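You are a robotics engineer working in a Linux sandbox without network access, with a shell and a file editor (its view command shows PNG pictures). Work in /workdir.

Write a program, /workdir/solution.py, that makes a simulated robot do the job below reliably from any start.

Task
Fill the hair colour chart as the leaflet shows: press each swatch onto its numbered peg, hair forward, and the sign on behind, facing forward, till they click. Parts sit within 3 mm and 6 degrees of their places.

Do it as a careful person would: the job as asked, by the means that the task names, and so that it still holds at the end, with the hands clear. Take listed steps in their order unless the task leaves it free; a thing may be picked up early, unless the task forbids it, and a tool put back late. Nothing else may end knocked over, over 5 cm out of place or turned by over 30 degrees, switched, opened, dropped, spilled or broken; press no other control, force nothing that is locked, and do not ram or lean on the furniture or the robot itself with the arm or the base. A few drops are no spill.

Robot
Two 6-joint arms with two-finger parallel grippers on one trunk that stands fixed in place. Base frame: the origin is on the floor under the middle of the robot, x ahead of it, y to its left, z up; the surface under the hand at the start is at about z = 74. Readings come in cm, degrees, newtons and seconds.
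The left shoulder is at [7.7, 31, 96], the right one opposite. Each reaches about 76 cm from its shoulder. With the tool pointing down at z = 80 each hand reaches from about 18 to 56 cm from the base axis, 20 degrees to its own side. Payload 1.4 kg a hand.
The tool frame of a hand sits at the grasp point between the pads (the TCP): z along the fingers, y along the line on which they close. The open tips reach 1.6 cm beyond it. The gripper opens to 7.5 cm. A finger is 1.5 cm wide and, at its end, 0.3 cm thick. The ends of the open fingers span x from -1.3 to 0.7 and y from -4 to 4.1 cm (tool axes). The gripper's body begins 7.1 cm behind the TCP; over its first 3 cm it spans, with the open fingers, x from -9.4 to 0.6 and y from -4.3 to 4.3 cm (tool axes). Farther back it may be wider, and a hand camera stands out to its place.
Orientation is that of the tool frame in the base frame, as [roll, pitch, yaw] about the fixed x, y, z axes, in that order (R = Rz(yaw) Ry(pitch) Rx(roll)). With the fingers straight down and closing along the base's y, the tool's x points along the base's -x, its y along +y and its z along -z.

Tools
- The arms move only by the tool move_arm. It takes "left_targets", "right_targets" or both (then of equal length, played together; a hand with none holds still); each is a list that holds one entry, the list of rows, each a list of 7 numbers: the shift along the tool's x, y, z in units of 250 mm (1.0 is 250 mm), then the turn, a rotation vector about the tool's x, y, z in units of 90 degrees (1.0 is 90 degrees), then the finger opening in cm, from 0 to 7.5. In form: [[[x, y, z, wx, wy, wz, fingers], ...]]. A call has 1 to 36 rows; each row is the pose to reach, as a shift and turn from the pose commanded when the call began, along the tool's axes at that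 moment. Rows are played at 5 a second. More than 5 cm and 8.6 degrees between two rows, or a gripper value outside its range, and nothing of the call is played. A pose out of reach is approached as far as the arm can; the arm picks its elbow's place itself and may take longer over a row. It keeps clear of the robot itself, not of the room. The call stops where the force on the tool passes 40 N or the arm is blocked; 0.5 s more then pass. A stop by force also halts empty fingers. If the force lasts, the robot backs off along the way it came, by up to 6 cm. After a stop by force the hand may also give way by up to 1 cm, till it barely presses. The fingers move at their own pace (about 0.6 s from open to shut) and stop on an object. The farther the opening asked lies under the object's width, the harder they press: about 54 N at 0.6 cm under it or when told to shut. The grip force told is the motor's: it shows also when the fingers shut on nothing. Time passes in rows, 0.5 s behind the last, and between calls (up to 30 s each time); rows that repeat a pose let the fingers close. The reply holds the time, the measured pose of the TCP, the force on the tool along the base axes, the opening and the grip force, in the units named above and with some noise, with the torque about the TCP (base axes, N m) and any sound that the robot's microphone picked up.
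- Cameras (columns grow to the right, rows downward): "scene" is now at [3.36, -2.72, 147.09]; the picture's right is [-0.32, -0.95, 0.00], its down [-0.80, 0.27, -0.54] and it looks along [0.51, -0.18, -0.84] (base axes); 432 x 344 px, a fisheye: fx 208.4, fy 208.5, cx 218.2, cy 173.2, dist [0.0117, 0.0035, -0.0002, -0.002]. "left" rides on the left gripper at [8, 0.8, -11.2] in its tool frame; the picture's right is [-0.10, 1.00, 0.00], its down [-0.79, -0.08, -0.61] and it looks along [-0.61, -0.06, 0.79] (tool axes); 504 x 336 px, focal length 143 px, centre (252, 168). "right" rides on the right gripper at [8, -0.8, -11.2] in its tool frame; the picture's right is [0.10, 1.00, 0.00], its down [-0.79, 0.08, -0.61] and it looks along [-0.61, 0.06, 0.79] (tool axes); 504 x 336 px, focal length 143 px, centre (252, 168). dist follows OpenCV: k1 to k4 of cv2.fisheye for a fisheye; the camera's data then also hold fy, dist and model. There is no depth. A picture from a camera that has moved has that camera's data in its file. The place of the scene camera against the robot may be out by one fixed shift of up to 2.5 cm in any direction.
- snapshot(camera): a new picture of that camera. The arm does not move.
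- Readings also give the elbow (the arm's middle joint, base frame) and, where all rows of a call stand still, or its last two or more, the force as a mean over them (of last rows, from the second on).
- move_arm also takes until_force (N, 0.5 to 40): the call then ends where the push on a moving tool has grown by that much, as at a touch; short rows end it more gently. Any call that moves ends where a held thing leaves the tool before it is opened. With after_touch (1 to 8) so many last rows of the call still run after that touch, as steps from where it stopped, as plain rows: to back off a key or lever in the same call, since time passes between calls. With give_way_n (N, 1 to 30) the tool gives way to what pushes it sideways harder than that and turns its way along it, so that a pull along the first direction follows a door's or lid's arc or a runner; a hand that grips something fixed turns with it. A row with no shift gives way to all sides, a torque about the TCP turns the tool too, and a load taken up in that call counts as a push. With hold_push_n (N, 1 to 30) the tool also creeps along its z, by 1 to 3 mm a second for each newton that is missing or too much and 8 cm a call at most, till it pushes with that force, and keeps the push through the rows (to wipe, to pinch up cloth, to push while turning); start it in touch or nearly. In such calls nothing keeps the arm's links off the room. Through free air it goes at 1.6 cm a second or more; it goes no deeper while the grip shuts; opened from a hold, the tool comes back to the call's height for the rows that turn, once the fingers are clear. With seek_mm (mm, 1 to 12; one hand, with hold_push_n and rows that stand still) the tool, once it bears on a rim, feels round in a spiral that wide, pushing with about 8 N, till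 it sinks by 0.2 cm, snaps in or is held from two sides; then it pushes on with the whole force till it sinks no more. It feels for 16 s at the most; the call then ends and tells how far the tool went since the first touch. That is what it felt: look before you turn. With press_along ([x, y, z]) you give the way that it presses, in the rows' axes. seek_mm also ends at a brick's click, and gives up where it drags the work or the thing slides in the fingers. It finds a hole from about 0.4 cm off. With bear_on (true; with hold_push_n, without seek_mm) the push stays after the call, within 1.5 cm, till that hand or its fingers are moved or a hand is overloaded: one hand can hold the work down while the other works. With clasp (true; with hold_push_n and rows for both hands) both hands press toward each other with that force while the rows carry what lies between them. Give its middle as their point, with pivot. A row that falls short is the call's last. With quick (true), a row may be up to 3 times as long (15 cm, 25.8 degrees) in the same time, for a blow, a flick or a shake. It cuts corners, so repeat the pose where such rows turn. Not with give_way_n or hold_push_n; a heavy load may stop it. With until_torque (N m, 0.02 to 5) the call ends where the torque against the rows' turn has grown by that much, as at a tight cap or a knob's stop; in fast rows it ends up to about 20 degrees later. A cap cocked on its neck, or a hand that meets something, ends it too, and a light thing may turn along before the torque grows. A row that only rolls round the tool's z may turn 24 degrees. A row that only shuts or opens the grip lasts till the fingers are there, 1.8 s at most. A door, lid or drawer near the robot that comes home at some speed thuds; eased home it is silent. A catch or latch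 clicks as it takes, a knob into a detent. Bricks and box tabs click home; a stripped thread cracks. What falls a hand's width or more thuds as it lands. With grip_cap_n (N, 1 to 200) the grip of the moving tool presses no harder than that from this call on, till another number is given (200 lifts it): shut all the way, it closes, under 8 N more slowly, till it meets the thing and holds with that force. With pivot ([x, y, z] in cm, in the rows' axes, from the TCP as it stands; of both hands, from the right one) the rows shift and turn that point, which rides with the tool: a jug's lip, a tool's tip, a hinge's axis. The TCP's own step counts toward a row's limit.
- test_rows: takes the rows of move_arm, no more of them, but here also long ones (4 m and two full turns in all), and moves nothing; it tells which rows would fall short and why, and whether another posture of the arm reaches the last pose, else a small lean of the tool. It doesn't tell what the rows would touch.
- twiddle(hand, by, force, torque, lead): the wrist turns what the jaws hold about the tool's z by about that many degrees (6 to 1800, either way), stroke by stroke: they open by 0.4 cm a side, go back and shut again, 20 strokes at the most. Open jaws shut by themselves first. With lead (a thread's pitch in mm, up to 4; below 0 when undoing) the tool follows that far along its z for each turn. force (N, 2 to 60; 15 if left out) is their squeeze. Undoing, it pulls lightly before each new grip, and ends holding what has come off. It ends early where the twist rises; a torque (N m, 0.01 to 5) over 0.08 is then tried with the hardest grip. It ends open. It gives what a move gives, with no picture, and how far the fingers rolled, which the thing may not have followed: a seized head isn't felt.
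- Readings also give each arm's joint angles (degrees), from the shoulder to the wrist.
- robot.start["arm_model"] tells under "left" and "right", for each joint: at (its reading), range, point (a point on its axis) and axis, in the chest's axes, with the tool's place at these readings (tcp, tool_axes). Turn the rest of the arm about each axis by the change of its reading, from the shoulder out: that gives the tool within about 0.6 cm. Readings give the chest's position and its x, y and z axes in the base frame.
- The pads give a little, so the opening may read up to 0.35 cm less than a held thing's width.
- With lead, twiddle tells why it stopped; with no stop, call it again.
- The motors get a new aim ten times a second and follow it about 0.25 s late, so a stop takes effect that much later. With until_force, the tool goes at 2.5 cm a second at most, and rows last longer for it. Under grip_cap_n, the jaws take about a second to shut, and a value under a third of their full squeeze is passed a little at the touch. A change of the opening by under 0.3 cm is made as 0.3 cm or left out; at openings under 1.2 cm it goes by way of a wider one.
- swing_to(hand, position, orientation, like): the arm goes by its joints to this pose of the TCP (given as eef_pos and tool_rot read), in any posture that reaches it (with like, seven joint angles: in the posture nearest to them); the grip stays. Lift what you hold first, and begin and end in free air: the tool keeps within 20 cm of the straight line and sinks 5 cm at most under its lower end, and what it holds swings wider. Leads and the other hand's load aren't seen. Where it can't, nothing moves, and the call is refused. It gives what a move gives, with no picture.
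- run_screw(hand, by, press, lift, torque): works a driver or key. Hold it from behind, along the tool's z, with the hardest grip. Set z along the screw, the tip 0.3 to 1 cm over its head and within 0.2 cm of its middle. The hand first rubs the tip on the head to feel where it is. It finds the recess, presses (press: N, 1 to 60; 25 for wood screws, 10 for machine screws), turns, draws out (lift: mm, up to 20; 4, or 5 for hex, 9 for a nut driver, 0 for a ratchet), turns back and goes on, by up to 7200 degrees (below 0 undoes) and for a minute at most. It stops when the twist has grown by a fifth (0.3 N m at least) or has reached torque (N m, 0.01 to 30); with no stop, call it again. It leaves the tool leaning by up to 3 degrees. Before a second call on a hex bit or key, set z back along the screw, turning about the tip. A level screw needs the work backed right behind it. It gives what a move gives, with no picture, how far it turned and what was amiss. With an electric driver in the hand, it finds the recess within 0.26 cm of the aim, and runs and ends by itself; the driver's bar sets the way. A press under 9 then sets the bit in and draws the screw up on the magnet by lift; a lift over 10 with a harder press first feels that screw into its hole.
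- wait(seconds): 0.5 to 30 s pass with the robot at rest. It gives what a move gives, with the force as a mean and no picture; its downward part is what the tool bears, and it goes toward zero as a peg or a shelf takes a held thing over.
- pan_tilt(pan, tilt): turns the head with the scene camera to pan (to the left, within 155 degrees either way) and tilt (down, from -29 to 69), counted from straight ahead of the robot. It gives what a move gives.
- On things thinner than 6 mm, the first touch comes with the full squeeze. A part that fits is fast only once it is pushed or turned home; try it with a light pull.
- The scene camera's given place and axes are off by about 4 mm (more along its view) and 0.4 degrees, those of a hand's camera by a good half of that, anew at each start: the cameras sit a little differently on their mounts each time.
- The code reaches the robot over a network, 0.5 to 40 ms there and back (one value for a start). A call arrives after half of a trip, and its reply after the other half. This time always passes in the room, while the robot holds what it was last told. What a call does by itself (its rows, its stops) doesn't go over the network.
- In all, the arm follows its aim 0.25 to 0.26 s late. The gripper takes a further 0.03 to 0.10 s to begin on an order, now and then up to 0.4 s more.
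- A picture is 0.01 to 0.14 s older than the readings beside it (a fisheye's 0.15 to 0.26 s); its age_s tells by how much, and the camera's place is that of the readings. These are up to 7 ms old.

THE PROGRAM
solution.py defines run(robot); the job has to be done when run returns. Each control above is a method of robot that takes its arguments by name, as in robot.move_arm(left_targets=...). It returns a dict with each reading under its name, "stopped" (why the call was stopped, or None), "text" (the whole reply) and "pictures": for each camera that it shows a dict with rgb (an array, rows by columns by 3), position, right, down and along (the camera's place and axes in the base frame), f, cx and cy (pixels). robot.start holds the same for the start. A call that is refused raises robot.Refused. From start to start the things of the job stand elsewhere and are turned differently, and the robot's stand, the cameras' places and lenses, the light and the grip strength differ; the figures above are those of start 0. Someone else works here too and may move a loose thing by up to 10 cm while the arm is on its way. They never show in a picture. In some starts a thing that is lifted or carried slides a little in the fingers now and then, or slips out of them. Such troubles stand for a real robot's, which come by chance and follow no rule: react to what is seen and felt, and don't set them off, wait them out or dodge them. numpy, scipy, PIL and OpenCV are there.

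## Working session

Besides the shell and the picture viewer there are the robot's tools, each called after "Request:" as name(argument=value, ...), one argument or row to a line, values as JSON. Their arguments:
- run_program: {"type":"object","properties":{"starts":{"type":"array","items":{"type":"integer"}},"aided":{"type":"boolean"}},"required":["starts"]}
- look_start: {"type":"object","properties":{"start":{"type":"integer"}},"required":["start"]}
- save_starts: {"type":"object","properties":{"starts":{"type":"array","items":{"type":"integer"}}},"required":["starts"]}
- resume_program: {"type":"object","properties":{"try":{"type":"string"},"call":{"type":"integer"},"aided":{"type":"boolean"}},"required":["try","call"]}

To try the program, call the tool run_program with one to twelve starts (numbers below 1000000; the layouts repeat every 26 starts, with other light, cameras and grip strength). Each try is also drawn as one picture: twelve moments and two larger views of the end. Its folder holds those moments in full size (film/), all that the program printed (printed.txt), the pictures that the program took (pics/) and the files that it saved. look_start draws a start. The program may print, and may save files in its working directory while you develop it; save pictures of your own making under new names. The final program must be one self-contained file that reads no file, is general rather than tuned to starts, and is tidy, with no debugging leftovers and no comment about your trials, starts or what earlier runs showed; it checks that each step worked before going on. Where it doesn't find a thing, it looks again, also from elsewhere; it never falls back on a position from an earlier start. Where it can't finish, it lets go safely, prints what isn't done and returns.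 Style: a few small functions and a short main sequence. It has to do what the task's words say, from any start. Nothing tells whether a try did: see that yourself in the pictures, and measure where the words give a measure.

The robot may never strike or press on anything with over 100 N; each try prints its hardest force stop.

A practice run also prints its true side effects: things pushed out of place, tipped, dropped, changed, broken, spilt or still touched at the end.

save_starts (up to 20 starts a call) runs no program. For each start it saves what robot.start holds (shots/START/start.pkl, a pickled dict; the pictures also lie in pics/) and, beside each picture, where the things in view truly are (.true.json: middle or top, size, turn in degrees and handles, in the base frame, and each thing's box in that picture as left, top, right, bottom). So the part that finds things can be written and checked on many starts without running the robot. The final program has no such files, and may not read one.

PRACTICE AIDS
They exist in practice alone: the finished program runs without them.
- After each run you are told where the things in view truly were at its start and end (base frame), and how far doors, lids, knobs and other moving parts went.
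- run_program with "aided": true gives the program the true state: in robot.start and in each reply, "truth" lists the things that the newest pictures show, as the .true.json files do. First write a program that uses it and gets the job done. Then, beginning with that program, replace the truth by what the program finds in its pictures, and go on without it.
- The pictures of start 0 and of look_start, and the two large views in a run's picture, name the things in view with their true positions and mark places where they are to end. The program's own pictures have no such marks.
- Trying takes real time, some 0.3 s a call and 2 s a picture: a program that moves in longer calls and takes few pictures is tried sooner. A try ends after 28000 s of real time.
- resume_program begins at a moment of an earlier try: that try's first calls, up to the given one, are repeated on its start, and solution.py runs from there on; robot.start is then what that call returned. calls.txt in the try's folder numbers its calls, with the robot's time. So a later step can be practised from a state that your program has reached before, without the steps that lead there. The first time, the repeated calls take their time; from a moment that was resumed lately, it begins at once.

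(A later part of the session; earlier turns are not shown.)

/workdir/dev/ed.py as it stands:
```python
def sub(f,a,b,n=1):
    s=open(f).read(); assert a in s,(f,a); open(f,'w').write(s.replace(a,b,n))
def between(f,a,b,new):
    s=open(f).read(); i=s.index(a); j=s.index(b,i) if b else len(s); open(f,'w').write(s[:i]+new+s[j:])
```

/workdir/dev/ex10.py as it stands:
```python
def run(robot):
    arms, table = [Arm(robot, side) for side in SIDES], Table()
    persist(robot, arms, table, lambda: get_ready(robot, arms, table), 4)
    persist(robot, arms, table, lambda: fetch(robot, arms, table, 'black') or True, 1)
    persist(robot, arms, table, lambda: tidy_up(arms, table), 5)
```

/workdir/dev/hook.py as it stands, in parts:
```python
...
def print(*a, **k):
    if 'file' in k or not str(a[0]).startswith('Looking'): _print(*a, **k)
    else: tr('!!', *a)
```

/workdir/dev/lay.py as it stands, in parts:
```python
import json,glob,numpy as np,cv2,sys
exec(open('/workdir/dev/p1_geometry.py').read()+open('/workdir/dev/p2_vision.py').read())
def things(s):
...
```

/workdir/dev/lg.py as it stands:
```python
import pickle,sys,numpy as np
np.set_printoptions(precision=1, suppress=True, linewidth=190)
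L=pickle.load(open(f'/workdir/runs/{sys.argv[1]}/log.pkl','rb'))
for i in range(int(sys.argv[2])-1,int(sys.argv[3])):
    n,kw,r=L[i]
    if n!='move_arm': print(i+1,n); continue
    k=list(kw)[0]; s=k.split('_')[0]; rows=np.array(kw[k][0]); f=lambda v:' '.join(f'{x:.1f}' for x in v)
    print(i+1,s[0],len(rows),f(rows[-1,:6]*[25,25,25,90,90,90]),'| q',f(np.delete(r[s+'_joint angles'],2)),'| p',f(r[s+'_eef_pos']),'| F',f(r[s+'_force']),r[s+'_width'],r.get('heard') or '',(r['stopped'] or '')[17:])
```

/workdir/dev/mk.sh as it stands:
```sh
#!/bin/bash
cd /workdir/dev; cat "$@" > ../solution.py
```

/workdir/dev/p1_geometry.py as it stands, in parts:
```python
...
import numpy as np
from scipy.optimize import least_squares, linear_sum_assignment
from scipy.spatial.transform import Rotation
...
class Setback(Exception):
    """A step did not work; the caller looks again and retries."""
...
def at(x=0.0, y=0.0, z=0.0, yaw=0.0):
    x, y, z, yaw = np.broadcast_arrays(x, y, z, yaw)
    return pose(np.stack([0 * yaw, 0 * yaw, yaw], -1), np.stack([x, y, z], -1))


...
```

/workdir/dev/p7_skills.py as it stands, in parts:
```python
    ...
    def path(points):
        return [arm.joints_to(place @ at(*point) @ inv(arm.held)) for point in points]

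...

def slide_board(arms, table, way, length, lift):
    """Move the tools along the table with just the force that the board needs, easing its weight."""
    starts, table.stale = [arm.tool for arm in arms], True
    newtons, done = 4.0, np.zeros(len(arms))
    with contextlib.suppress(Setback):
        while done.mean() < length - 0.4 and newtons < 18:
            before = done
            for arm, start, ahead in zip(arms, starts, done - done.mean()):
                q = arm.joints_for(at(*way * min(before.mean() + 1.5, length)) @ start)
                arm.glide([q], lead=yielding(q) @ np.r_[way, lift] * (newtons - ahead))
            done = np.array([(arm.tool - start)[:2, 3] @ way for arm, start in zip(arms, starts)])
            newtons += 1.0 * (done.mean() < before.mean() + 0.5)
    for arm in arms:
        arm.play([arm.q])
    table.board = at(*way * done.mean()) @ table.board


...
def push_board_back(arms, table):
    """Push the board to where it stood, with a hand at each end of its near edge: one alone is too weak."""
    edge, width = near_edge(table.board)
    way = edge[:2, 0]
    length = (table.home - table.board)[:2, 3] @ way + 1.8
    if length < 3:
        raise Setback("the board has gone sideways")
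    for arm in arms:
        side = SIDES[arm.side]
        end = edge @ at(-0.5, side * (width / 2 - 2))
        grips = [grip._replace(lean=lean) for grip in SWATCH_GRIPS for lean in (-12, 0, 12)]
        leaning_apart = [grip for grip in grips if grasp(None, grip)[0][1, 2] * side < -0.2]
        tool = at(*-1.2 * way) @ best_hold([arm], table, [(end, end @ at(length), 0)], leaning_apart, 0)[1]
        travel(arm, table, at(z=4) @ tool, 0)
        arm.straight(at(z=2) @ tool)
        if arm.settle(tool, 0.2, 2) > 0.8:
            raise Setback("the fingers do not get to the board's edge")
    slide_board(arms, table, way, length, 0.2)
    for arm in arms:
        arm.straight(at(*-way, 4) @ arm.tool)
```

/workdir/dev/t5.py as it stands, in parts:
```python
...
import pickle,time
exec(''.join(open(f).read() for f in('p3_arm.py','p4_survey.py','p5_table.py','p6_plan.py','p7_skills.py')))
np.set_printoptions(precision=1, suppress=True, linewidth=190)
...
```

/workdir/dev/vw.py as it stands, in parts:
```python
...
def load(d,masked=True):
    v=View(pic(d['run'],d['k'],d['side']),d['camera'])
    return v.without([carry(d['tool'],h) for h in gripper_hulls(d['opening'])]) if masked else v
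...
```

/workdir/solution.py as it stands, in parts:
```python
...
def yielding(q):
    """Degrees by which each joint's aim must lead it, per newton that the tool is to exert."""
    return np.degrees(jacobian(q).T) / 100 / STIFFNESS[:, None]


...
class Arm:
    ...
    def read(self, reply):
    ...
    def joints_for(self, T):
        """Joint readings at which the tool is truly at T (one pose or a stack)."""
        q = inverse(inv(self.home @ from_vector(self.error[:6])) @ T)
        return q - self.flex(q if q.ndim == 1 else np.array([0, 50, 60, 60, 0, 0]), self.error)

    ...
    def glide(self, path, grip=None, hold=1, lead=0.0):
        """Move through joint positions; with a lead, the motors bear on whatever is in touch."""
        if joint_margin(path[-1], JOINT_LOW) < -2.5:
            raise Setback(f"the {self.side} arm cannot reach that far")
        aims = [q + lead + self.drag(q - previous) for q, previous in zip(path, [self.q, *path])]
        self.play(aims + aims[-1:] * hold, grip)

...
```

```bash
cd /workdir/dev
cat > /tmp/e.py <<'EOF'
import sys; sys.path.insert(0,'/workdir/dev')
from ed import *
sub('p7_skills.py', '''            for arm, start, ahead in zip(arms, starts, done - done.mean()):
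                q = arm.joints_for(at(*way * min(before.mean() + 1.5, length)) @ start)
                arm.glide([q], lead=yielding(q) @ np.r_[way, lift] * (newtons - ahead))
''', '''            for arm, start, own in zip(arms, starts, before):
                keep_low(arm, at(*way * (own - 0.8)) @ start)
                q = arm.joints_for(at(*way * min(before.mean() + 1.5, length)) @ start)
                arm.glide([q], lead=yielding(q) @ np.r_[way, lift] * (newtons + before.mean() - own))
''')
sub('p7_skills.py', '''def slide_board(''', '''def keep_low(arm, T):
    """A finger creeps up the edge that it pushes: draw it back and down to T before it slips over."""
    if (arm.tool - T)[2, 3] > 0.45:
        arm.glide([arm.joints_for(T)])
    if (arm.tool - T)[2, 3] > 0.55:
        raise Setback("the fingers have come onto the board")


def slide_board(''')
sub('p7_skills.py', '''        end = edge @ at(-0.5, side * (width / 2 - 2))
''', '''        ends = {inset: edge @ at(-0.5, side * (width / 2 - inset), -0.15) for inset in (2, 5)}
        handles = [(end, end @ at(length), inset) for inset, end in ends.items()]
''')
sub('p7_skills.py', '''[(end, end @ at(length), 0)], leaning_apart''', '''handles, leaning_apart''')
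sub('p1_geometry.py', 'least_squares, linear_sum_assignment', 'least_squares')
EOF
python3 /tmp/e.py; ./mk.sh p[1-8]_*.py ex10.py hook.py; python3 -c "import ast;ast.parse(open('../solution.py').read())"
```

```text
(no output)
```

Request:
run_program(
  starts=[21,0,3,25],
  aided=true,
)

```text
start 21: the program ran to its end; ended at 302 s after 183 calls; force stops 0; side effects: none; picture: runs/035_start21/film.png
truly, at the start (base frame, cm): colour chart board middle [53.2, 4.1, 75.1], turned 19.0 degrees; rose pink hair swatch middle [52.0, 27.8, 74.9], turned 87.0 degrees; copper hair swatch middle [51.9, 32.8, 74.9], turned -90.0 degrees; teal hair swatch middle [39.0, 34.2, 74.9], turned -71.0 degrees; platinum hair swatch middle [67.3, 24.3, 74.9], turned -100.0 degrees; cherry red hair swatch middle [63.2, 33.3, 74.9], turned -88.0 degrees; black hair swatch middle [52.5, 44.3, 74.9], turned -69.0 degrees; moss green hair swatch middle [51.6, -17.2, 74.9], turned -91.0 degrees; golden hair swatch middle [45.7, -22.5, 74.9], turned -104.0 degrees; violet hair swatch middle [48.1, -31.3, 74.9], turned -62.0 degrees; chestnut hair swatch middle [61.1, -15.7, 74.9], turned -92.0 degrees; ink blue hair swatch middle [62.6, -22.4, 74.9], turned 67.0 degrees; slate grey hair swatch middle [57.8, -32.5, 74.9], turned -72.0 degrees; hair colour sign middle [77.5, -14.1, 77.4], turned -105.0 degrees
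truly, at the end (base frame, cm): colour chart board middle [52.1, 7.0, 75.1], turned 23.0 degrees; rose pink hair swatch middle [52.0, 27.8, 74.9], turned 87.0 degrees; copper hair swatch middle [51.9, 32.8, 74.9], turned -90.0 degrees; teal hair swatch middle [39.0, 34.2, 74.9], turned -71.0 degrees; platinum hair swatch middle [67.3, 24.3, 74.9], turned -100.0 degrees; cherry red hair swatch middle [63.2, 33.3, 74.9], turned -88.0 degrees; black hair swatch middle [52.5, 44.3, 74.9], turned -69.0 degrees; moss green hair swatch middle [51.6, -17.2, 74.9], turned -91.0 degrees; golden hair swatch middle [45.7, -22.5, 74.9], turned -104.0 degrees; violet hair swatch middle [48.1, -31.3, 74.9], turned -62.0 degrees; chestnut hair swatch middle [61.1, -15.7, 74.9], turned -92.0 degrees; ink blue hair swatch middle [62.6, -22.4, 74.9], turned 67.0 degrees; slate grey hair swatch middle [57.8, -32.5, 74.9], turned -72.0 degrees; hair colour sign middle [77.5, -14.1, 77.4], turned -105.0 degrees

start 0: the program ran to its end; ended at 272 s after 158 calls; force stops 0; side effects: none; picture: runs/035_start0/film.png
truly, at the start (base frame, cm): colour chart board middle [49.4, -6.2, 75.1], turned 15.0 degrees; rose pink hair swatch middle [45.7, 15.9, 74.9], turned -103.0 degrees; copper hair swatch middle [50.9, 22.2, 74.9], turned -86.0 degrees; teal hair swatch middle [47.9, 31.5, 74.9], turned -97.0 degrees; platinum hair swatch middle [58.0, 14.1, 74.9], turned -108.0 degrees; cherry red hair swatch middle [67.3, 17.4, 74.9], turned -98.0 degrees; black hair swatch middle [57.7, 34.0, 74.9], turned 21.0 degrees; moss green hair swatch middle [42.1, -26.5, 74.9], turned -58.0 degrees; golden hair swatch middle [52.0, -30.0, 74.9], turned -102.0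 degrees; violet hair swatch middle [44.7, -38.5, 74.9], turned -165.0 degrees; chestnut hair swatch middle [66.0, -26.3, 74.9], turned -56.0 degrees; ink blue hair swatch middle [61.4, -34.0, 74.9], turned -101.0 degrees; slate grey hair swatch middle [52.9, -39.9, 74.9], turned -13.0 degrees; hair colour sign middle [74.6, -33.9, 77.4], turned -99.0 degrees
truly, at the end (base frame, cm): colour chart board middle [49.3, -3.9, 75.1], turned 17.0 degrees; rose pink hair swatch middle [45.7, 15.9, 74.9], turned -103.0 degrees; copper hair swatch middle [50.9, 22.2, 74.9], turned -86.0 degrees; teal hair swatch middle [47.9, 31.5, 74.9], turned -97.0 degrees; platinum hair swatch middle [58.0, 14.1, 74.9], turned -108.0 degrees; cherry red hair swatch middle [67.3, 17.4, 74.9], turned -98.0 degrees; black hair swatch middle [57.7, 34.0, 74.9], turned 21.0 degrees; moss green hair swatch middle [42.1, -26.5, 74.9], turned -58.0 degrees; golden hair swatch middle [52.0, -30.0, 74.9], turned -102.0 degrees; violet hair swatch middle [44.7, -38.5, 74.9], turned -165.0 degrees; chestnut hair swatch middle [66.0, -26.3, 74.9], turned -56.0 degrees; ink blue hair swatch middle [61.4, -34.0, 74.9], turned -101.0 degrees; slate grey hair swatch middle [52.9, -39.9, 74.9], turned -13.0 degrees; hair colour sign middle [74.6, -33.9, 77.4], turned -99.0 degrees

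start 3: the program ran to its end; ended at 279 s after 157 calls; force stops 0; side effects: none; picture: runs/035_start3/film.png
truly, at the start (base frame, cm): colour chart board middle [49.2, -1.1, 75.1], turned -9.0 degrees; rose pink hair swatch middle [44.7, 21.1, 74.9], turned -112.0 degrees; copper hair swatch middle [33.4, 20.4, 74.9], turned -116.0 degrees; teal hair swatch middle [41.0, 29.2, 74.9], turned -45.0 degrees; platinum hair swatch middle [54.9, 17.3, 74.9], turned -76.0 degrees; cherry red hair swatch middle [66.1, 23.9, 74.9], turned -72.0 degrees; black hair swatch middle [66.0, 35.5, 74.9], turned -124.0 degrees; moss green hair swatch middle [45.8, -20.0, 74.9], turned -52.0 degrees; golden hair swatch middle [42.4, -28.6, 74.9], turned -104.0 degrees; violet hair swatch middle [44.0, -35.4, 74.9], turned -76.0 degrees; chestnut hair swatch middle [62.4, -21.6, 74.9], turned -92.0 degrees; ink blue hair swatch middle [58.2, -29.0, 74.9], turned 79.0 degrees; slate grey hair swatch middle [58.5, -38.2, 74.9], turned 59.0 degrees; hair colour sign middle [71.7, -20.6, 77.4], turned -107.0 degrees
truly, at the end (base frame, cm): colour chart board middle [49.6, 1.3, 75.1], turned -7.0 degrees; rose pink hair swatch middle [44.7, 21.1, 74.9], turned -112.0 degrees; copper hair swatch middle [33.4, 20.4, 74.9], turned -116.0 degrees; teal hair swatch middle [41.0, 29.2, 74.9], turned -45.0 degrees; platinum hair swatch middle [54.9, 17.3, 74.9], turned -76.0 degrees; cherry red hair swatch middle [66.1, 23.9, 74.9], turned -72.0 degrees; black hair swatch middle [66.0, 35.5, 74.9], turned -124.0 degrees; moss green hair swatch middle [45.8, -20.0, 74.9], turned -52.0 degrees; golden hair swatch middle [42.4, -28.6, 74.9], turned -104.0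 degrees; violet hair swatch middle [44.0, -35.4, 74.9], turned -76.0 degrees; chestnut hair swatch middle [62.4, -21.6, 74.9], turned -92.0 degrees; ink blue hair swatch middle [58.2, -29.0, 74.9], turned 79.0 degrees; slate grey hair swatch middle [58.5, -38.2, 74.9], turned 59.0 degrees; hair colour sign middle [71.7, -20.6, 77.4], turned -107.0 degrees

start 25: the program ran to its end; ended at 278 s after 153 calls; force stops 0; side effects: none; picture: runs/035_start25/film.png
truly, at the start (base frame, cm): colour chart board middle [46.7, 0.0, 75.1], turned -18.0 degrees; rose pink hair swatch middle [40.1, 22.6, 74.9], turned -95.0 degrees; copper hair swatch middle [46.7, 27.9, 74.9], turned -90.0 degrees; teal hair swatch middle [36.3, 34.8, 74.9], turned -51.0 degrees; platinum hair swatch middle [61.3, 21.6, 74.9], turned -100.0 degrees; cherry red hair swatch middle [60.3, 28.6, 74.9], turned -85.0 degrees; black hair swatch middle [59.5, 35.5, 74.9], turned -68.0 degrees; moss green hair swatch middle [40.4, -20.3, 74.9], turned -87.0 degrees; golden hair swatch middle [33.9, -26.7, 74.9], turned -89.0 degrees; violet hair swatch middle [45.4, -29.4, 74.9], turned 60.0 degrees; chestnut hair swatch middle [52.2, -21.6, 74.9], turned -91.0 degrees; ink blue hair swatch middle [55.0, -28.3, 74.9], turned -81.0 degrees; slate grey hair swatch middle [57.1, -36.5, 74.9], turned -72.0 degrees; hair colour sign middle [65.6, -28.3, 77.4], turned -86.0 degrees
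truly, at the end (base frame, cm): colour chart board middle [45.6, -2.6, 75.1], turned -18.0 degrees; rose pink hair swatch middle [40.1, 22.6, 74.9], turned -95.0 degrees; copper hair swatch middle [46.7, 27.9, 74.9], turned -90.0 degrees; teal hair swatch middle [36.3, 34.8, 74.9], turned -51.0 degrees; platinum hair swatch middle [61.3, 21.6, 74.9], turned -100.0 degrees; cherry red hair swatch middle [60.3, 28.6, 74.9], turned -85.0 degrees; black hair swatch middle [59.5, 35.5, 74.9], turned -68.0 degrees; moss green hair swatch middle [40.4, -20.3, 74.9], turned -87.0 degrees; golden hair swatch middle [33.9, -26.7, 74.9], turned -89.0 degrees; violet hair swatch middle [45.4, -29.4, 74.9], turned 60.0 degrees; chestnut hair swatch middle [52.2, -21.6, 74.9], turned -91.0 degrees; ink blue hair swatch middle [55.0, -28.3, 74.9], turned -81.0 degrees; slate grey hair swatch middle [57.1, -36.5, 74.9], turned -72.0 degrees; hair colour sign middle [65.6, -28.3, 77.4], turned -86.0 degrees
```

```bash
cd /workdir/dev; for s in 21 0 3 25; do echo == $s; grep "BOARD\|SETBACK\|!!\|HEARD" ../runs/035_start$s/trace.txt; done; python3 lg.py 035_start21 128 176 2>/dev/null | cut -d'|' -f1,3,4 | cut -c1-7,30-;
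```

```text
== 21
81 BOARD pulled [-0.  0.] 0 [-10.  -1.]
119 BOARD pulled [-10.4  -0.9] 3
== 0
78 BOARD pulled [0. 0.] 0 [-8.  0.]
111 BOARD pulled [-8.1  0.1] 2
== 3
79 BOARD pulled [ 0. -0.] 0 [-7.  3.]
112 BOARD pulled [-7.1  3.3] 2
== 25
79 BOARD pulled [-0. -0.] 0 [-5. -1.]
110 BOARD pulled [-5.5 -1.2] 0
128 l 3.2 0.6 | p 25.6 4.3 76.3 | F -5.9 -0.4 -0.7 0.0  
129 r 3.1 -2.3 | p 32.2 -11.7 76.4 | F -5.8 -1.6 1.8 0.0  
130 l 2.3 0.1 | p 25.8 4.4 76.4 | F -9.3 -1.7 -1.8 0.0  
131 r 2 0.1 | p 32.4 -11.7 76.4 | F -8.5 -3.3 5.5 0.0  
132 l 2.6 0.3 | p 26.0 4.5 76.5 | F -10.0 -2.8 1.6 0.0  
133 r 2.2 -0.8 | p 32.5 -11.6 76.5 | F -9.8 -3.8 6.1 0.0  
134 l 2.9 0.3 | p 26.3 4.6 76.6 | F -8.9 -2.9 1.7 0.0  
135 r 35 3.2 | p 31.8 -12.1 76.1 | F 2.3 0.6 -0.6 0.0  
136 r 40.7 -3.7 | p 32.8 -11.8 76.3 | F -9.5 -3.4 4.3 0.0  
137 l 2.5 0.2 | p 26.9 4.9 76.8 | F -8.9 -1.7 4.1 0.0  
138 r 2.1 -0.8 | p 33.6 -11.5 76.4 | F -9.6 -4.8 0.7 0.0  
139 l 2.1 0.1 | p 27.7 5.2 77.0 | F -9.9 -2.4 3.9 0.0  
140 r 2.4 0.0 | p 34.1 -11.3 76.5 | F -11.9 -4.8 5.2 0.0  
141 l 3-1.7 | p 26.7 4.7 76.5 | F 1.6 -1.0 -0.8 0.0  
142 l 3.1 1.6 | p 28.2 5.3 76.7 | F -8.6 -3.8 3.5 0.0  
143 r 4.7 4.5 | p 33.1 -11.7 75.9 | F 1.6 0.9 -0.9 0.0  
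144 r 4.0 -4.4 | p 35.2 -10.9 76.4 | F -7.9 -3.7 1.5 0.0  
145 l 2.7 0.3 | p 29.3 5.7 77.0 | F -9.2 -1.9 5.4 0.0  
146 r 23 -0.1 | p 35.8 -10.7 76.5 | F -10.4 -4.9 5.6 0.0  
147 l 3-1.9 | p 28.1 5.6 76.4 | F 1.8 -1.7 -0.7 0.0  
148 l 4.0 1.7 | p 30.1 6.4 76.8 | F -11.0 -1.2 1.7 0.0  
149 r 42 4.5 | p 35.0 -10.9 76.0 | F 2.7 2.0 -1.1 0.0  
150 r 40.4 -4.4 | p 36.8 -10.1 76.6 | F -8.1 -3.8 3.0 0.0  
151 l 2.8 0.3 | p 30.8 6.7 77.0 | F -9.4 -1.6 4.8 0.0  
152 r 44 4.4 | p 36.0 -10.4 76.1 | F 1.3 1.2 0.0 0.0  
153 r 40.4 -4.4 | p 37.4 -9.8 76.5 | F -11.0 -5.0 0.1 0.0  
154 l 3-2.1 | p 29.9 6.1 76.4 | F 1.9 -0.8 -1.1 0.0  
155 l 4.1 1.9 | p 31.5 6.8 76.7 | F -10.4 -1.9 3.1 0.0  
156 r 47 4.3 | p 36.6 -10.2 76.0 | F 1.9 0.7 -1.2 0.0  
157 r 40.1 -4.3 | p 38.4 -9.5 76.5 | F -10.7 -3.9 1.3 0.0  
158 l 2.8 0.3 | p 32.7 7.2 77.0 | F -9.1 -2.9 1.6 0.0  
159 r 4.2 4.4 | p 37.3 -9.9 76.0 | F 1.7 0.8 -1.2 0.0  
160 r 4.3 -4.2 | p 39.6 -8.9 76.9 | F -11.8 -5.4 1.0 0.0  
161 l 3-2.2 | p 31.7 6.8 76.4 | F 2.2 -0.3 -1.4 0.0  
162 l 4.4 2.1 | p 33.6 7.6 76.7 | F -11.7 -2.8 4.0 0.0  
163 r 4.3 4.2 | p 38.9 -9.1 76.2 | F 2.2 0.9 -0.2 0.0  
164 r 40.3 -4.3 | p 40.5 -8.5 76.7 | F -10.4 -4.5 1.1 0.0  
165 l 2.6 0.2 | p 34.2 7.9 76.9 | F -11.6 -2.1 4.6 0.0  
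166 r 43 4.3 | p 39.6 -8.8 76.0 | F -0.7 -0.4 -0.9 0.0  
167 r 4.3 -4.2 | p 41.2 -8.3 76.5 | F -9.6 -4.1 2.1 0.0  
168 l 4-2.4 | p 33.4 7.3 76.4 | F 2.2 -1.6 -0.6 0.0  
169 l 3.3 2.2 | p 35.1 8.1 76.7 | F -10.4 -1.2 1.3 0.0  
170 r 4.4 3.7 | p 40.3 -8.4 76.1 | F 0.2 0.3 0.2 0.0  
171 r 40.2 -3.8 | p 41.8 -7.8 76.5 | F -10.7 -3.7 -0.5 0.0  
172 l 2-2.7 | p 35.0 8.0 76.8 | F -2.5 1.4 1.7 0.0  
173 r 36 3.5 | p 41.6 -7.9 76.6 | F 1.4 1.8 -0.3 0.0  
174 l 3.4 0.4 | p 34.1 7.5 80.8 | F 0.3 0.0 -0.8 0.0  
175 r 3.1 -0.1 | p 40.5 -8.3 80.6 | F 3.0 0.5 -1.2 0.0  
176 l 3 -4.2 -110.4 | p 25.4 48.7 96.2 | F -0.2 -0.3 -0.5 0.0  
```

```bash
cd /workdir/dev; for s in 0 3 25; do python3 - $s <<'EOF'
import pickle,sys
L=pickle.load(open(f'/workdir/runs/035_start{sys.argv[1]}/log.pkl','rb'))
for side in ('left','right'):
    print(side, ' '.join(f"{r[side+'_eef_pos'][2]:.1f}" for n,kw,r in L[105:] if n=='move_arm' and side+'_targets' in kw and r[side+'_eef_pos'][2]<78))
EOF
done
```

```text
left 76.3 76.3 76.3 76.5 76.5 76.7 76.8 76.3 76.6 76.8 76.4 76.7 76.9 76.2 76.7 76.7
right 76.3 76.3 76.5 76.5 76.6 76.6 76.7 76.8 76.3 76.8 76.8 76.3 76.8 76.4 77.1 76.3 76.7 76.6
left 76.4 76.6 76.5 76.5 76.6 76.7 76.7 76.8 76.3 76.7 76.9 76.5 76.9 76.5 77.0 77.1
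right 76.2 76.4 76.4 76.4 76.5 76.6 76.6 76.8 76.1 76.6 76.7 76.1 76.6 76.8 76.8
left 76.0 76.2 76.7 76.0 76.1 76.2 76.3 76.5 76.7 76.2 76.5 76.7 76.2 76.5 76.5
right 76.4 76.3 76.4 76.6 76.8 76.2 76.4 76.5 76.7 76.2 76.4 76.6 76.6 76.7
```

```bash
cd /workdir/dev; sed -i 's/slide_board(arms, table, way, length, 0.2)/slide_board(arms, table, way, length, 0)/' p7_skills.py; sed -i 's/\[2, 3\] > 0.45:/[2, 3] > 0.35:/' p7_skills.py; ./mk.sh p[1-8]_*.py ex10.py hook.py; cat > zs.py <<'EOF'
import pickle,sys
for run in sys.argv[1:]:
    L=pickle.load(open(f'/workdir/runs/{run}/log.pkl','rb'))
    T=open(f'/workdir/runs/{run}/trace.txt').read().splitlines()
    B=[l for l in T if 'BOARD' in l]
    print(run, [l for l in T if 'BOARD' in l or '!!' in l or 'HEARD' in l and 'snap' not in l])
    if len(B)<2: continue
    for side in ('left','right'):
        print(side, ' '.join(f"{r[side+'_eef_pos'][2]:.1f}" for n,kw,r in L[int(B[1].split()[0]):] if n=='move_arm' and side+'_targets' in kw and r[side+'_eef_pos'][2]<78))
EOF
```

```text
(no output)
```

Request:
run_program(
  starts=[21,0,3],
  aided=true,
)

```text
start 21: the program ran to its end; ended at 292 s after 173 calls; force stops 0; side effects: none; picture: runs/036_start21/film.png
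truly, at the start (base frame, cm): colour chart board middle [53.2, 4.1, 75.1], turned 19.0 degrees; rose pink hair swatch middle [52.0, 27.8, 74.9], turned 87.0 degrees; copper hair swatch middle [51.9, 32.8, 74.9], turned -90.0 degrees; teal hair swatch middle [39.0, 34.2, 74.9], turned -71.0 degrees; platinum hair swatch middle [67.3, 24.3, 74.9], turned -100.0 degrees; cherry red hair swatch middle [63.2, 33.3, 74.9], turned -88.0 degrees; black hair swatch middle [52.5, 44.3, 74.9], turned -69.0 degrees; moss green hair swatch middle [51.6, -17.2, 74.9], turned -91.0 degrees; golden hair swatch middle [45.7, -22.5, 74.9], turned -104.0 degrees; violet hair swatch middle [48.1, -31.3, 74.9], turned -62.0 degrees; chestnut hair swatch middle [61.1, -15.7, 74.9], turned -92.0 degrees; ink blue hair swatch middle [62.6, -22.4, 74.9], turned 67.0 degrees; slate grey hair swatch middle [57.8, -32.5, 74.9], turned -72.0 degrees; hair colour sign middle [77.5, -14.1, 77.4], turned -105.0 degrees
truly, at the end (base frame, cm): colour chart board middle [52.0, 7.1, 75.1], turned 23.0 degrees; rose pink hair swatch middle [52.0, 27.8, 74.9], turned 87.0 degrees; copper hair swatch middle [51.9, 32.8, 74.9], turned -90.0 degrees; teal hair swatch middle [39.0, 34.2, 74.9], turned -71.0 degrees; platinum hair swatch middle [67.3, 24.3, 74.9], turned -100.0 degrees; cherry red hair swatch middle [63.2, 33.3, 74.9], turned -88.0 degrees; black hair swatch middle [52.5, 44.3, 74.9], turned -69.0 degrees; moss green hair swatch middle [51.6, -17.2, 74.9], turned -91.0 degrees; golden hair swatch middle [45.7, -22.5, 74.9], turned -104.0 degrees; violet hair swatch middle [48.1, -31.3, 74.9], turned -62.0 degrees; chestnut hair swatch middle [61.1, -15.7, 74.9], turned -92.0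 degrees; ink blue hair swatch middle [62.6, -22.4, 74.9], turned 67.0 degrees; slate grey hair swatch middle [57.8, -32.5, 74.9], turned -72.0 degrees; hair colour sign middle [77.5, -14.1, 77.4], turned -105.0 degrees

start 0: the program ran to its end; ended at 271 s after 159 calls; force stops 0; side effects: none; picture: runs/036_start0/film.png
truly, at the start (base frame, cm): colour chart board middle [49.4, -6.2, 75.1], turned 15.0 degrees; rose pink hair swatch middle [45.7, 15.9, 74.9], turned -103.0 degrees; copper hair swatch middle [50.9, 22.2, 74.9], turned -86.0 degrees; teal hair swatch middle [47.9, 31.5, 74.9], turned -97.0 degrees; platinum hair swatch middle [58.0, 14.1, 74.9], turned -108.0 degrees; cherry red hair swatch middle [67.3, 17.4, 74.9], turned -98.0 degrees; black hair swatch middle [57.7, 34.0, 74.9], turned 21.0 degrees; moss green hair swatch middle [42.1, -26.5, 74.9], turned -58.0 degrees; golden hair swatch middle [52.0, -30.0, 74.9], turned -102.0 degrees; violet hair swatch middle [44.7, -38.5, 74.9], turned -165.0 degrees; chestnut hair swatch middle [66.0, -26.3, 74.9], turned -56.0 degrees; ink blue hair swatch middle [61.4, -34.0, 74.9], turned -101.0 degrees; slate grey hair swatch middle [52.9, -39.9, 74.9], turned -13.0 degrees; hair colour sign middle [74.6, -33.9, 77.4], turned -99.0 degrees
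truly, at the end (base frame, cm): colour chart board middle [48.8, -3.9, 75.1], turned 17.0 degrees; rose pink hair swatch middle [45.7, 15.9, 74.9], turned -103.0 degrees; copper hair swatch middle [50.9, 22.2, 74.9], turned -86.0 degrees; teal hair swatch middle [47.9, 31.5, 74.9], turned -97.0 degrees; platinum hair swatch middle [58.0, 14.1, 74.9], turned -108.0 degrees; cherry red hair swatch middle [67.3, 17.4, 74.9], turned -98.0 degrees; black hair swatch middle [57.7, 34.0, 74.9], turned 21.0 degrees; moss green hair swatch middle [42.1, -26.5, 74.9], turned -58.0 degrees; golden hair swatch middle [52.0, -30.0, 74.9], turned -102.0 degrees; violet hair swatch middle [44.7, -38.5, 74.9], turned -165.0 degrees; chestnut hair swatch middle [66.0, -26.3, 74.9], turned -56.0 degrees; ink blue hair swatch middle [61.4, -34.0, 74.9], turned -101.0 degrees; slate grey hair swatch middle [52.9, -39.9, 74.9], turned -13.0 degrees; hair colour sign middle [74.6, -33.9, 77.4], turned -99.0 degrees

start 3: the program ran to its end; ended at 281 s after 158 calls; force stops 0; side effects: none; picture: runs/036_start3/film.png
truly, at the start (base frame, cm): colour chart board middle [49.2, -1.1, 75.1], turned -9.0 degrees; rose pink hair swatch middle [44.7, 21.1, 74.9], turned -112.0 degrees; copper hair swatch middle [33.4, 20.4, 74.9], turned -116.0 degrees; teal hair swatch middle [41.0, 29.2, 74.9], turned -45.0 degrees; platinum hair swatch middle [54.9, 17.3, 74.9], turned -76.0 degrees; cherry red hair swatch middle [66.1, 23.9, 74.9], turned -72.0 degrees; black hair swatch middle [66.0, 35.5, 74.9], turned -124.0 degrees; moss green hair swatch middle [45.8, -20.0, 74.9], turned -52.0 degrees; golden hair swatch middle [42.4, -28.6, 74.9], turned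 -104.0 degrees; violet hair swatch middle [44.0, -35.4, 74.9], turned -76.0 degrees; chestnut hair swatch middle [62.4, -21.6, 74.9], turned -92.0 degrees; ink blue hair swatch middle [58.2, -29.0, 74.9], turned 79.0 degrees; slate grey hair swatch middle [58.5, -38.2, 74.9], turned 59.0 degrees; hair colour sign middle [71.7, -20.6, 77.4], turned -107.0 degrees
truly, at the end (base frame, cm): colour chart board middle [49.8, 1.4, 75.1], turned -6.0 degrees; rose pink hair swatch middle [44.7, 21.1, 74.9], turned -112.0 degrees; copper hair swatch middle [33.4, 20.4, 74.9], turned -116.0 degrees; teal hair swatch middle [41.0, 29.2, 74.9], turned -45.0 degrees; platinum hair swatch middle [54.9, 17.3, 74.9], turned -76.0 degrees; cherry red hair swatch middle [66.1, 23.9, 74.9], turned -72.0 degrees; black hair swatch middle [66.0, 35.5, 74.9], turned -124.0 degrees; moss green hair swatch middle [45.8, -20.0, 74.9], turned -52.0 degrees; golden hair swatch middle [42.4, -28.6, 74.9], turned -104.0 degrees; violet hair swatch middle [44.0, -35.4, 74.9], turned -76.0 degrees; chestnut hair swatch middle [62.4, -21.6, 74.9], turned -92.0 degrees; ink blue hair swatch middle [58.2, -29.0, 74.9], turned 79.0 degrees; slate grey hair swatch middle [58.5, -38.2, 74.9], turned 59.0 degrees; hair colour sign middle [71.7, -20.6, 77.4], turned -107.0 degrees
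```

```bash
cd /workdir/dev; python3 zs.py 036_start21 036_start0 036_start3
```

```text
036_start21 ['81 BOARD pulled [ 0. -0.] 0 [-10.  -1.]', '117 BOARD pulled [-10.3  -0.9] 3']
left 76.4 76.2 76.3 76.4 76.4 76.5 76.6 76.1 76.5 76.6 76.0 76.3 76.6 76.1 76.5 76.7 76.2 76.5 76.7 76.8
right 76.1 76.2 76.2 76.3 76.3 76.4 76.5 76.0 76.5 76.7 76.1 76.5 76.2 76.9 76.2 76.6 76.3 76.9 76.2 76.5 76.5
036_start0 ['78 BOARD pulled [ 0. -0.] 0 [-8.  0.]', '112 BOARD pulled [-8.   0.2] 2']
left 76.3 76.2 76.2 76.4 76.4 76.5 76.6 76.2 76.4 76.7 76.3 76.5 76.7 76.3 76.5 76.7 76.8
right 76.4 76.5 76.4 76.5 76.6 76.6 76.7 76.1 76.4 76.5 76.6 76.7 76.8 76.2 76.5 76.5
036_start3 ['80 BOARD pulled [ 0. -0.] 0 [-7.  3.]', '110 BOARD pulled [-7.   3.3] 2']
left 76.3 76.4 76.4 76.4 76.4 76.5 76.6 76.6 76.6 76.6 76.7 76.5 76.7 76.7 76.4 76.7 76.7
right 76.2 76.3 76.2 76.2 76.3 76.4 76.5 76.5 76.6 76.1 76.3 76.4 76.5 76.5 76.1 76.4 76.4
```

```bash
cd /workdir/dev; cat p2_vision.py p4_survey.py
```

```text
# ---------------------------------------------------------------- fitting edge models to hand camera pictures
# An edge sample is a row: point (3), direction (3), polarity. Outlines run anticlockwise as the
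# camera sees them; polarity is 1 where the outside is brighter, -1 where darker, 0 where unknown.

Fit = namedtuple("Fit", "pose share count")


def line(a, b, count, polarity):
    a, b = np.asarray(a, float), np.asarray(b, float)
    points = a + (np.arange(count)[:, None] + 0.5) / count * (b - a)
    return np.c_[points, np.tile((b - a) / np.linalg.norm(b - a), (count, 1)), np.full(count, polarity)]


def box_edges(foot, size, eye, polarity, pitch=0.3, inset=0.2, face=None):
    """Silhouette of a box standing on `foot`, or the outline of its one face (axis, sign)."""
    half, unit = np.array(size) / 2, np.eye(3)
    centre = foot + unit[2] * half[2]
    faces = [(axis, sign) for axis in range(3) for sign in (-1, 1)]
    seen = [face] if face else [(a, s) for a, s in faces if s * (eye[a] - centre[a]) > half[a]]
    edges = []
    for (a, s), (b, t) in itertools.product(seen, faces):
        if a != b and (b, t) not in seen:
            middle = centre + unit[a] * s * half[a] + unit[b] * t * half[b]
            length = max(half[3 - a - b] - inset, 0.05)
            along = np.cross(unit[a] * s, unit[b] * t) * length
            edges.append(line(middle - along, middle + along, int(np.ceil(2 * length / pitch)), polarity))
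    return np.vstack(edges)


def board_edges(eye, filled=()):
    """The board's white top, the fields, dots and pegs that no part covers, and the sides of seated clips."""
    edges = [box_edges((0, 0, 0), (30.85, 22.9, 0), eye, -1, 0.8, 0.5, (2, 1))]
    if SIGN not in filled:
        edges += [box_edges(peg, PEG_SIZE, eye, 1) for peg in SIGN_PEGS]
    c, s = np.cos(np.arange(12) * np.pi / 6), np.sin(np.arange(12) * np.pi / 6)
    for name in SWATCHES:
        x, y, _ = place = PLACES[name]
        if name not in filled:
            edges.append(box_edges(place, PEG_SIZE, eye, 1))
            edges.append(box_edges((x, y - 2.8, 0), (4.05, 8.45, 0), eye, 1, 1.5, 0.6, (2, 1)))
            if name != "platinum":
                edges.append(np.c_[x + DOT_RADIUS * c, y + DOT_OFFSET + DOT_RADIUS * s, 0 * c, -s, c, 0 * c, 1 + 0 * c])
        elif (distance := np.linalg.norm(eye - place)) < 24:
            sides = [box_edges(place, CLIP_SIZE, eye, 1, 0.5, 0.3, (axis, sign))
                     for axis, sign in ((0, -1), (0, 1), (1, 1)) if sign * (eye - place)[axis] > 0.35 * distance]
            edges += [side[side[:, 5] == 0] for side in sides]
    return unhidden(np.vstack(edges), eye, [PLACES[name][:2] for name in filled if name != SIGN])


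def unhidden(edges, eye, swatches):
    """The edge samples that no seated swatch hides from the eye."""
    for height, front in ((0.5, -6.4), (1.0, -5.8), (1.5, -4.5), (1.75, -0.9)):
        rise = (height - edges[:, 2:3]) / (eye[2] - edges[:, 2:3])
        x, y = ((edges[:, :2] + rise * (eye[:2] - edges[:, :2]))[:, None] - np.reshape(swatches, (-1, 2))).T
        edges = edges[(rise[:, 0] < 0) | ~((np.abs(x) < 1.35) & (y > front) & (y < 0.95)).any(0)]
    return edges


def drooped(points):
    return carry(at(y=-0.9) @ pose((HAIR_DROOP, 0, 0)) @ at(y=0.9), points)


def part_edges(name, eye, posture=UPRIGHT):
    """A part's clear edges: the clip's white top, or the outlines of the sign's dark foot and its panel."""
    if name != SIGN:
        edges = box_edges((0, 0, 0), CLIP_SIZE[::-1 if posture == ON_SIDE else 1], eye, -1, 0.25, 0.2, (2, 1))
        return np.c_[drooped(edges[:, :3]), edges[:, 3:]] if posture == UPSIDE_DOWN else edges
    panel = (0, 0, SIGN_FOOT[2]), SIGN_PANEL, eye
    foot = box_edges((0, 0, 0), SIGN_FOOT, eye, 1, 0.4)
    sight = foot[:, :3] - eye
    x, _, z = (eye + sight * (-eye[1] / sight[:, 1:2])).T
    foot = foot[(foot[:, 1] * eye[1] > 0) | (np.abs(x) > SIGN_FOOT[0] / 2 + 0.3) | (z > SIGN_HEIGHT + 0.5)]
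    side = np.sign(eye[1])
    face = box_edges(*panel, -side, 0.5, 0.3, (1, side))
    if posture != UPRIGHT:
        return np.vstack([foot, face[face[:, 2] > SIGN_FOOT[2] + 1]])
    return np.vstack([foot, box_edges(*panel, -1, 0.5, 0.2, (2, 1)), face[(face[:, 3] == 0) & (eye[1] < -3)]])


def finger_edges(opening):
    edges = []
    for side in (1, -1):
        for ends in (((-0.98, 0, 1.0), (-2.77, 0, -1.5)), ((0.6, 0.55, -0.2), (0.6, 0.3, 1.2)),
                     ((0.6, 1.7, -3.5), (0.6, 0.85, -1.5))):
            a, b = (np.add(ends, (0, opening / 2, 0)) * (1, side, 1))[::side]
            edges.append(line(a, b, 10, 1))
    return np.vstack(edges)


def corners(foot, size):
    return foot + grid((-0.5, 0.5), (-0.5, 0.5), (0, 1)) * size


def gripper_hulls(opening):
    """Convex pieces of the gripper as its camera sees them, in the tool frame."""
    finger = np.array([(0.6, 0, 1.7), (0.6, 0.3, 1.7), (-0.6, 0, 1.7), (-4.3, 0, -3.5), (0.6, 0, -6),
                       (0.6, 2.9, -5.8), (0.6, 2.4, -4.6), (-4.3, 2.9, -7)]) + (0, opening / 2, 0)
    return [finger, finger * (1, -1, 1), corners((-4.4, 0, -14), (10, 9.5, 8.4))]


def part_hulls(name, T):
    if name == SIGN:
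        hulls = [corners((0, 0, 0), SIGN_FOOT), corners((0, 0, SIGN_FOOT[2]), SIGN_PANEL)]
    else:
        hulls = [corners((0, 0, 0), CLIP_SIZE), hair_hull(name)]
    return [carry(T, hull) for hull in hulls]


def hair_hull(name):
    return np.array([(side * half + HAIR_SWEEP[name] * (-y - 0.9), y, z) for side in (-1, 1) for half, y, top in
                     ((0.8, -0.9, 1.3), (1.3, -3.0, 1.6), (1.3, -4.8, 1.5), (0.7, HAIR_END, 1.0)) for z in (0.2, top)])


def sample(image, pixels):
    flat = pixels.reshape(-1, pixels.shape[-2], 2).astype(np.float32)
    values = cv2.remap(image, flat[..., 0], flat[..., 1], cv2.INTER_LINEAR, borderMode=cv2.BORDER_REPLICATE)
    return values.reshape(pixels.shape[:-1] + image.shape[2:])


class View:
    """A pinhole picture, with the camera's pose and a mask of what is in the way."""

    def __init__(self, picture, camera):
        self.camera, self.f = camera, picture["f"]
        self.centre = np.array([picture["cx"], picture["cy"]]) - 0.5
        self.rgb = cv2.GaussianBlur(np.asarray(picture["rgb"], np.float32), (0, 0), 0.6)
        self.grey = self.rgb @ np.float32([0.5, 0.35, 0.15])
        self.hidden = np.zeros(self.grey.shape, np.uint8)

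    def project(self, T, points):
        p = carry(inv(self.camera) @ T, points)
        return p[..., :2] / np.maximum(p[..., 2:], 0.5) * self.f + self.centre

    def eye(self, T):
        return (inv(T) @ self.camera)[:3, 3]

    def covered(self, hulls, rim=1):
        """Mask of what these convex hulls (world points) cover."""
        mask = np.zeros_like(self.hidden)
        for hull in hulls:
            if carry(inv(self.camera), hull)[:, 2].max() > 1:
                outline = cv2.convexHull(np.round(self.project(np.eye(4), hull)).astype(np.int32))
                cv2.fillConvexPoly(mask, outline, 1)
                cv2.polylines(mask, [outline], True, 1, rim)
        return mask

    def without(self, hulls):
        """A copy in which these hulls are masked too."""
        view = copy.copy(self)
        view.hidden = self.hidden | self.covered(hulls, 3)
        return view

    def shows(self, pixels):
        size = np.array(self.grey.shape[::-1])
        index = np.clip(np.round(pixels), 0, size - 1).astype(int)
        return ((pixels > 4) & (pixels < size - 5)).all(-1) & (self.hidden[index[..., 1], index[..., 0]] == 0)

    def outline(self, T, edges):
        """Pixels and outward normals of edge samples."""
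        pixels = self.project(T, edges[:, :3])
        along = self.project(T, edges[:, :3] + 0.01 * edges[:, 3:6]) - pixels
        return pixels, along[..., ::-1] * (-1, 1) / (np.linalg.norm(along, axis=-1, keepdims=True) + 1e-9)

    def find_edges(self, pixels, normals, polarity, reach):
        """Offset along each normal to the clearest edge within reach, and its contrast."""
        offsets = np.arange(-reach - 1, reach + 1.01, 0.5)
        rays = pixels[:, None] + offsets[:, None] * normals[:, None]
        profile = np.mean([sample(self.grey, rays + k * (normals[:, None, ::-1] * (1, -1))) for k in (-0.7, 0, 0.7)], 0)
        slope = profile[:, 2:] - profile[:, :-2]
        slope = np.where(polarity[:, None] == 0, np.abs(slope), slope * polarity[:, None])
        a, b, c, offsets = slope[:, :-2], slope[:, 1:-1], slope[:, 2:], offsets[2:-2]
        peaks = b * (b >= a) * (b >= c)
        best = np.arange(len(b)), np.argmax(peaks * np.exp(-0.5 * (offsets / reach) ** 2), 1)
        vertex = (a - c)[best] / np.minimum((a - 2 * b + c)[best], -1e-6) / 4
        return offsets[best[1]] + np.clip(vertex, -0.5, 0.5), peaks[best]

    def edge_scores(self, poses, edges, blur):
        """How well the edges lie on the picture's contrasts, for each pose."""
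        grey = cv2.GaussianBlur(np.log(self.grey + 15), (0, 0), blur)
        slopes = np.dstack(np.gradient(grey)[::-1]) * blur
        scores = []
        for chunk in np.array_split(poses, 1 + len(poses) * len(edges) // 200000):
            pixels, normals = self.outline(chunk, edges)
            slope = (sample(slopes, pixels) * normals).sum(-1) * edges[:, 6]
            scores.append((np.clip(slope, -0.06, 0.06) * self.shows(pixels)).mean(-1))
        return np.concatenate(scores)

    def fit(self, expected, edges, spread, start=None, reaches=(3, 2, 1.5, 1.5)):
        """The pose that lays the edges on the picture; `spread` is how far it may be from `expected`."""
        v = np.zeros(6) if start is None else to_vector(inv(expected) @ start)
        prior = np.diag(1 / np.square(spread))
        for reach in reaches:
            pixels, normals = self.outline(expected @ from_vector(v), edges)
            offset, contrast = self.find_edges(pixels, normals, edges[:, 6], reach)
            shown, found = self.shows(pixels), pixels + offset[:, None] * normals
            trust = shown * np.clip((contrast - 1.5) / 5, 0, 1)
            for _ in range(3):
                trials = expected @ from_vector(v + np.vstack([np.zeros(6), 1e-3 * np.eye(6)]))
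                misses = ((self.project(trials, edges[:, :3]) - found) * normals).sum(-1)
                J, miss = (misses[1:] - misses[0]) / 1e-3, misses[0]
                weight = trust / (1 + (3 * miss / reach) ** 2) / 0.4 ** 2
                v = v - np.linalg.solve((J * weight) @ J.T + prior, (J * weight) @ miss + prior @ v)
        count = int(((trust > 0.2) & (np.abs(miss) < 0.8)).sum())
        return Fit(expected @ from_vector(v), count / max(shown.sum(), 1), count)



# ---------------------------------------------------------------- finding things by their colours

TABLE_COLOUR, WHITE, CLIP_COLOUR = (105, 125, 140), (184, 189, 185), (150, 156, 155)
SIGN_DARK, SIGN_FACE = (26, 29, 34), (58, 50, 57)
HAIR_COLOURS = dict(zip(SWATCHES, (
    (38, 42, 45), (64, 50, 44), (122, 69, 48), (130, 105, 54), (155, 155, 132), (90, 98, 104),
    (104, 38, 43), (152, 92, 115), (68, 50, 98), (42, 58, 113), (36, 100, 102), (58, 95, 48))))
CELL = 0.25
MAP_POINTS = np.dstack(np.meshgrid(np.arange(95, 15, -CELL), np.arange(62, -62, -CELL), indexing="ij"))


def map_cells(points):
    """Column and row of points on the map of the table."""
    return (MAP_POINTS[0, 0] - points[..., :2])[..., ::-1] / CELL


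def shade(rgb):
    """Colour coordinates in which light and shadow count less than hue."""
    return np.log(np.asarray(rgb, np.float32) + 15) @ np.float32([[0.7, -0.4, 0.15], [-0.7, -0.4, 0.15], [0, 0.8, 0.15]])


def unlike(a, b):
    """From 0 for equal shades to 1 for quite different ones."""
    d = np.square(a - b).sum(-1)
    return d / (d + 0.15 ** 2)


def from_above(picture, drop):
    """The head camera's fisheye picture, redrawn as a pinhole view straight down."""
    lens = at(z=-drop) @ camera_pose(picture)
    x, y, z = lens[:3, 3]
    ahead, left = np.moveaxis(MAP_POINTS, -1, 0)
    rays = carry(inv(lens), np.dstack([ahead, left, 0 * left + TABLE_Z]))
    off_axis = np.linalg.norm(rays[..., :2], axis=-1, keepdims=True)
    angle = np.arctan2(off_axis, rays[..., 2:])
    angle = angle * np.polyval([*picture["dist"][::-1], 1], angle ** 2)
    pixels = rays[..., :2] / off_axis * angle * (picture["f"], picture["fy"]) + (picture["cx"] - 0.5, picture["cy"] - 0.5)
    column, row = map_cells(np.array([x, y])) + 0.5
    redrawn = {"rgb": sample(np.asarray(picture["rgb"], np.float32), pixels), "f": (z - TABLE_Z) / CELL, "cx": column, "cy": row}
    return View(redrawn, at(x, y, z, -90) @ pose((180, 0, 0)))


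def even_shades(view):
    """The view's shades with the camera's tint and the fall of light taken out by the table's colour."""
    shades, table = shade(view.rgb), shade(TABLE_COLOUR)
    u, v = np.meshgrid(*(np.linspace(-1, 1, n, dtype=np.float32) for n in view.grey.shape[::-1]))
    terms = np.dstack([u ** 0, u, v, u * u, u * v, v * v])
    some, seen = terms[::6, ::6][view.hidden[::6, ::6] == 0], shades[::6, ::6][view.hidden[::6, ::6] == 0] - table
    trust = np.exp(-np.square(seen / 0.2).sum(-1))
    for stiffness, width in ((1e4, 0.1), (1e4, 0.06), (3, 0.05), (0.3, 0.04), (0.3, 0.04)):
        weighted = some.T * trust
        drift = np.linalg.solve(weighted @ some + np.diag([1e-3] + [stiffness] * 5), weighted @ seen)
        trust = np.exp(-np.square((seen - some @ drift) / width).sum(-1))
    return shades - terms @ drift.astype(np.float32)


def box_patches(foot, size, colours, pitch):
    """Rows of point (3), normal times area (3) and shade (3); colours go -x, +x, -y, +y, -z, +z."""
    counts = np.maximum(np.round(np.divide(size, pitch)), 1)
    rows = []
    for (axis, sign), colour in zip(itertools.product(range(3), (-1, 1)), colours):
        points = grid(*([sign / 2] if a == axis else (np.arange(n) + 0.5) / n - 0.5 for a, n in enumerate(counts)))
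        normal = np.eye(3)[axis] * sign * np.prod(size) / size[axis] / len(points)
        rows += [[*((point + (0, 0, 0.5)) * size + foot), *normal, *shade(colour)] for point in points]
    return np.array(rows)


def patches(name):
    if name == SIGN:
        return np.vstack([box_patches((0, 0, 0), SIGN_FOOT, [SIGN_DARK] * 6, 2),
                          box_patches((0, 0, SIGN_FOOT[2]), SIGN_PANEL, [WHITE, WHITE, SIGN_FACE] + [WHITE] * 3, 2)])
    hair = [[x * width + HAIR_SWEEP[name] * (-y - 0.9), y, 1.1, 0, 0, 0.8, *shade(HAIR_COLOURS[name])] for x in (-1, 1)
            for y, width in ((-1.8, 0.3), (-2.6, 0.45), (-3.4, 0.6), (-4.2, 0.6), (-5, 0.5), (-5.7, 0.3))]
    return np.vstack([box_patches((0, 0, 0), CLIP_SIZE, [CLIP_COLOUR] * 6, (0.9, 0.9, 1.8)), hair])


class Colours:
    """A view's colours, set against those of the table, the board and the seated swatches."""

    def __init__(self, view, table):
        self.view, shades = view, even_shades(view)
        on_board = view.covered([carry(table.board, corners((0, 0, 0), (*BOARD_SIZE[:2], 0)))])[..., None] > 0
        self.oddness = unlike(shades, np.where(on_board, shade(WHITE), shade(TABLE_COLOUR)))
        for name in set(table.filled) - {SIGN}:
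            hair = view.covered([carry(table.place(name), hair_hull(name))], 3) > 0
            self.oddness[hair] = np.minimum(self.oddness[hair], unlike(shades[hair], shade(HAIR_COLOURS[name])))
        self.layers = np.dstack([shades, self.oddness])

    def likeness(self, name, poses):
        """How much better the part at each pose explains the picture than its absence does (at best 1)."""
        model, scores = patches(name), []
        for chunk in np.array_split(poses, 1 + len(poses) * len(model) // 200000):
            rays = carry(inv(chunk), [self.view.camera[:3, 3]]) - model[:, :3]
            area = np.maximum((rays * model[:, 3:6]).sum(-1), 0) / np.linalg.norm(rays, axis=-1)
            pixels = self.view.project(chunk, model[:, :3])
            seen = sample(self.layers, pixels)
            gain = (seen[..., 3] - unlike(seen[..., :3], model[:, 6:])) * self.view.shows(pixels)
            scores.append((gain * area).sum(-1) / area.sum(-1))
        return np.concatenate(scores)

    def refine(self, name, T, searches):
        """The likeliest pose near T and its likeness; each search is a shift, a turn and a number of steps."""
        for search in searches:
            poses = around(T, *search)
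            scores = self.likeness(name, poses)
            T = poses[np.argmax(scores)]
        return T, scores.max()

    def hair_name(self, name, T):
        """The swatch whose colour is nearest to that of the hair lying as this one would at T."""
        seen = np.median(sample(self.layers, self.view.project(T, patches(name)[-12:, :3]))[:, :3], axis=0)
        return min(SWATCHES, key=lambda other: unlike(seen, shade(HAIR_COLOURS[other])))
```

```bash
cd /workdir/dev; awk 'length>120 {print FILENAME":"FNR": "length}' p[1-8]_*.py
```

```text
p1_geometry.py:33: 127
p3_arm.py:152: 121
p3_arm.py:163: 126
p4_survey.py:21: 121
p4_survey.py:39: 122
p4_survey.py:41: 129
p5_table.py:6: 134
p5_table.py:15: 126
p5_table.py:45: 132
p5_table.py:48: 124
p5_table.py:86: 123
p5_table.py:87: 126
p5_table.py:94: 141
p5_table.py:103: 137
p6_plan.py:8: 125
p6_plan.py:10: 123
p6_plan.py:57: 131
p6_plan.py:59: 127
p6_plan.py:75: 130
p6_plan.py:80: 139
p6_plan.py:132: 139
p6_plan.py:156: 127
p6_plan.py:190: 132
p6_plan.py:193: 121
p6_plan.py:195: 144
p7_skills.py:8: 129
p7_skills.py:16: 126
p7_skills.py:36: 123
p7_skills.py:52: 122
p7_skills.py:80: 126
p7_skills.py:81: 125
p7_skills.py:122: 125
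p7_skills.py:124: 126
p7_skills.py:148: 134
p7_skills.py:152: 121
p7_skills.py:155: 126
p7_skills.py:312: 128
p7_skills.py:359: 130
p7_skills.py:396: 138
p7_skills.py:398: 135
```

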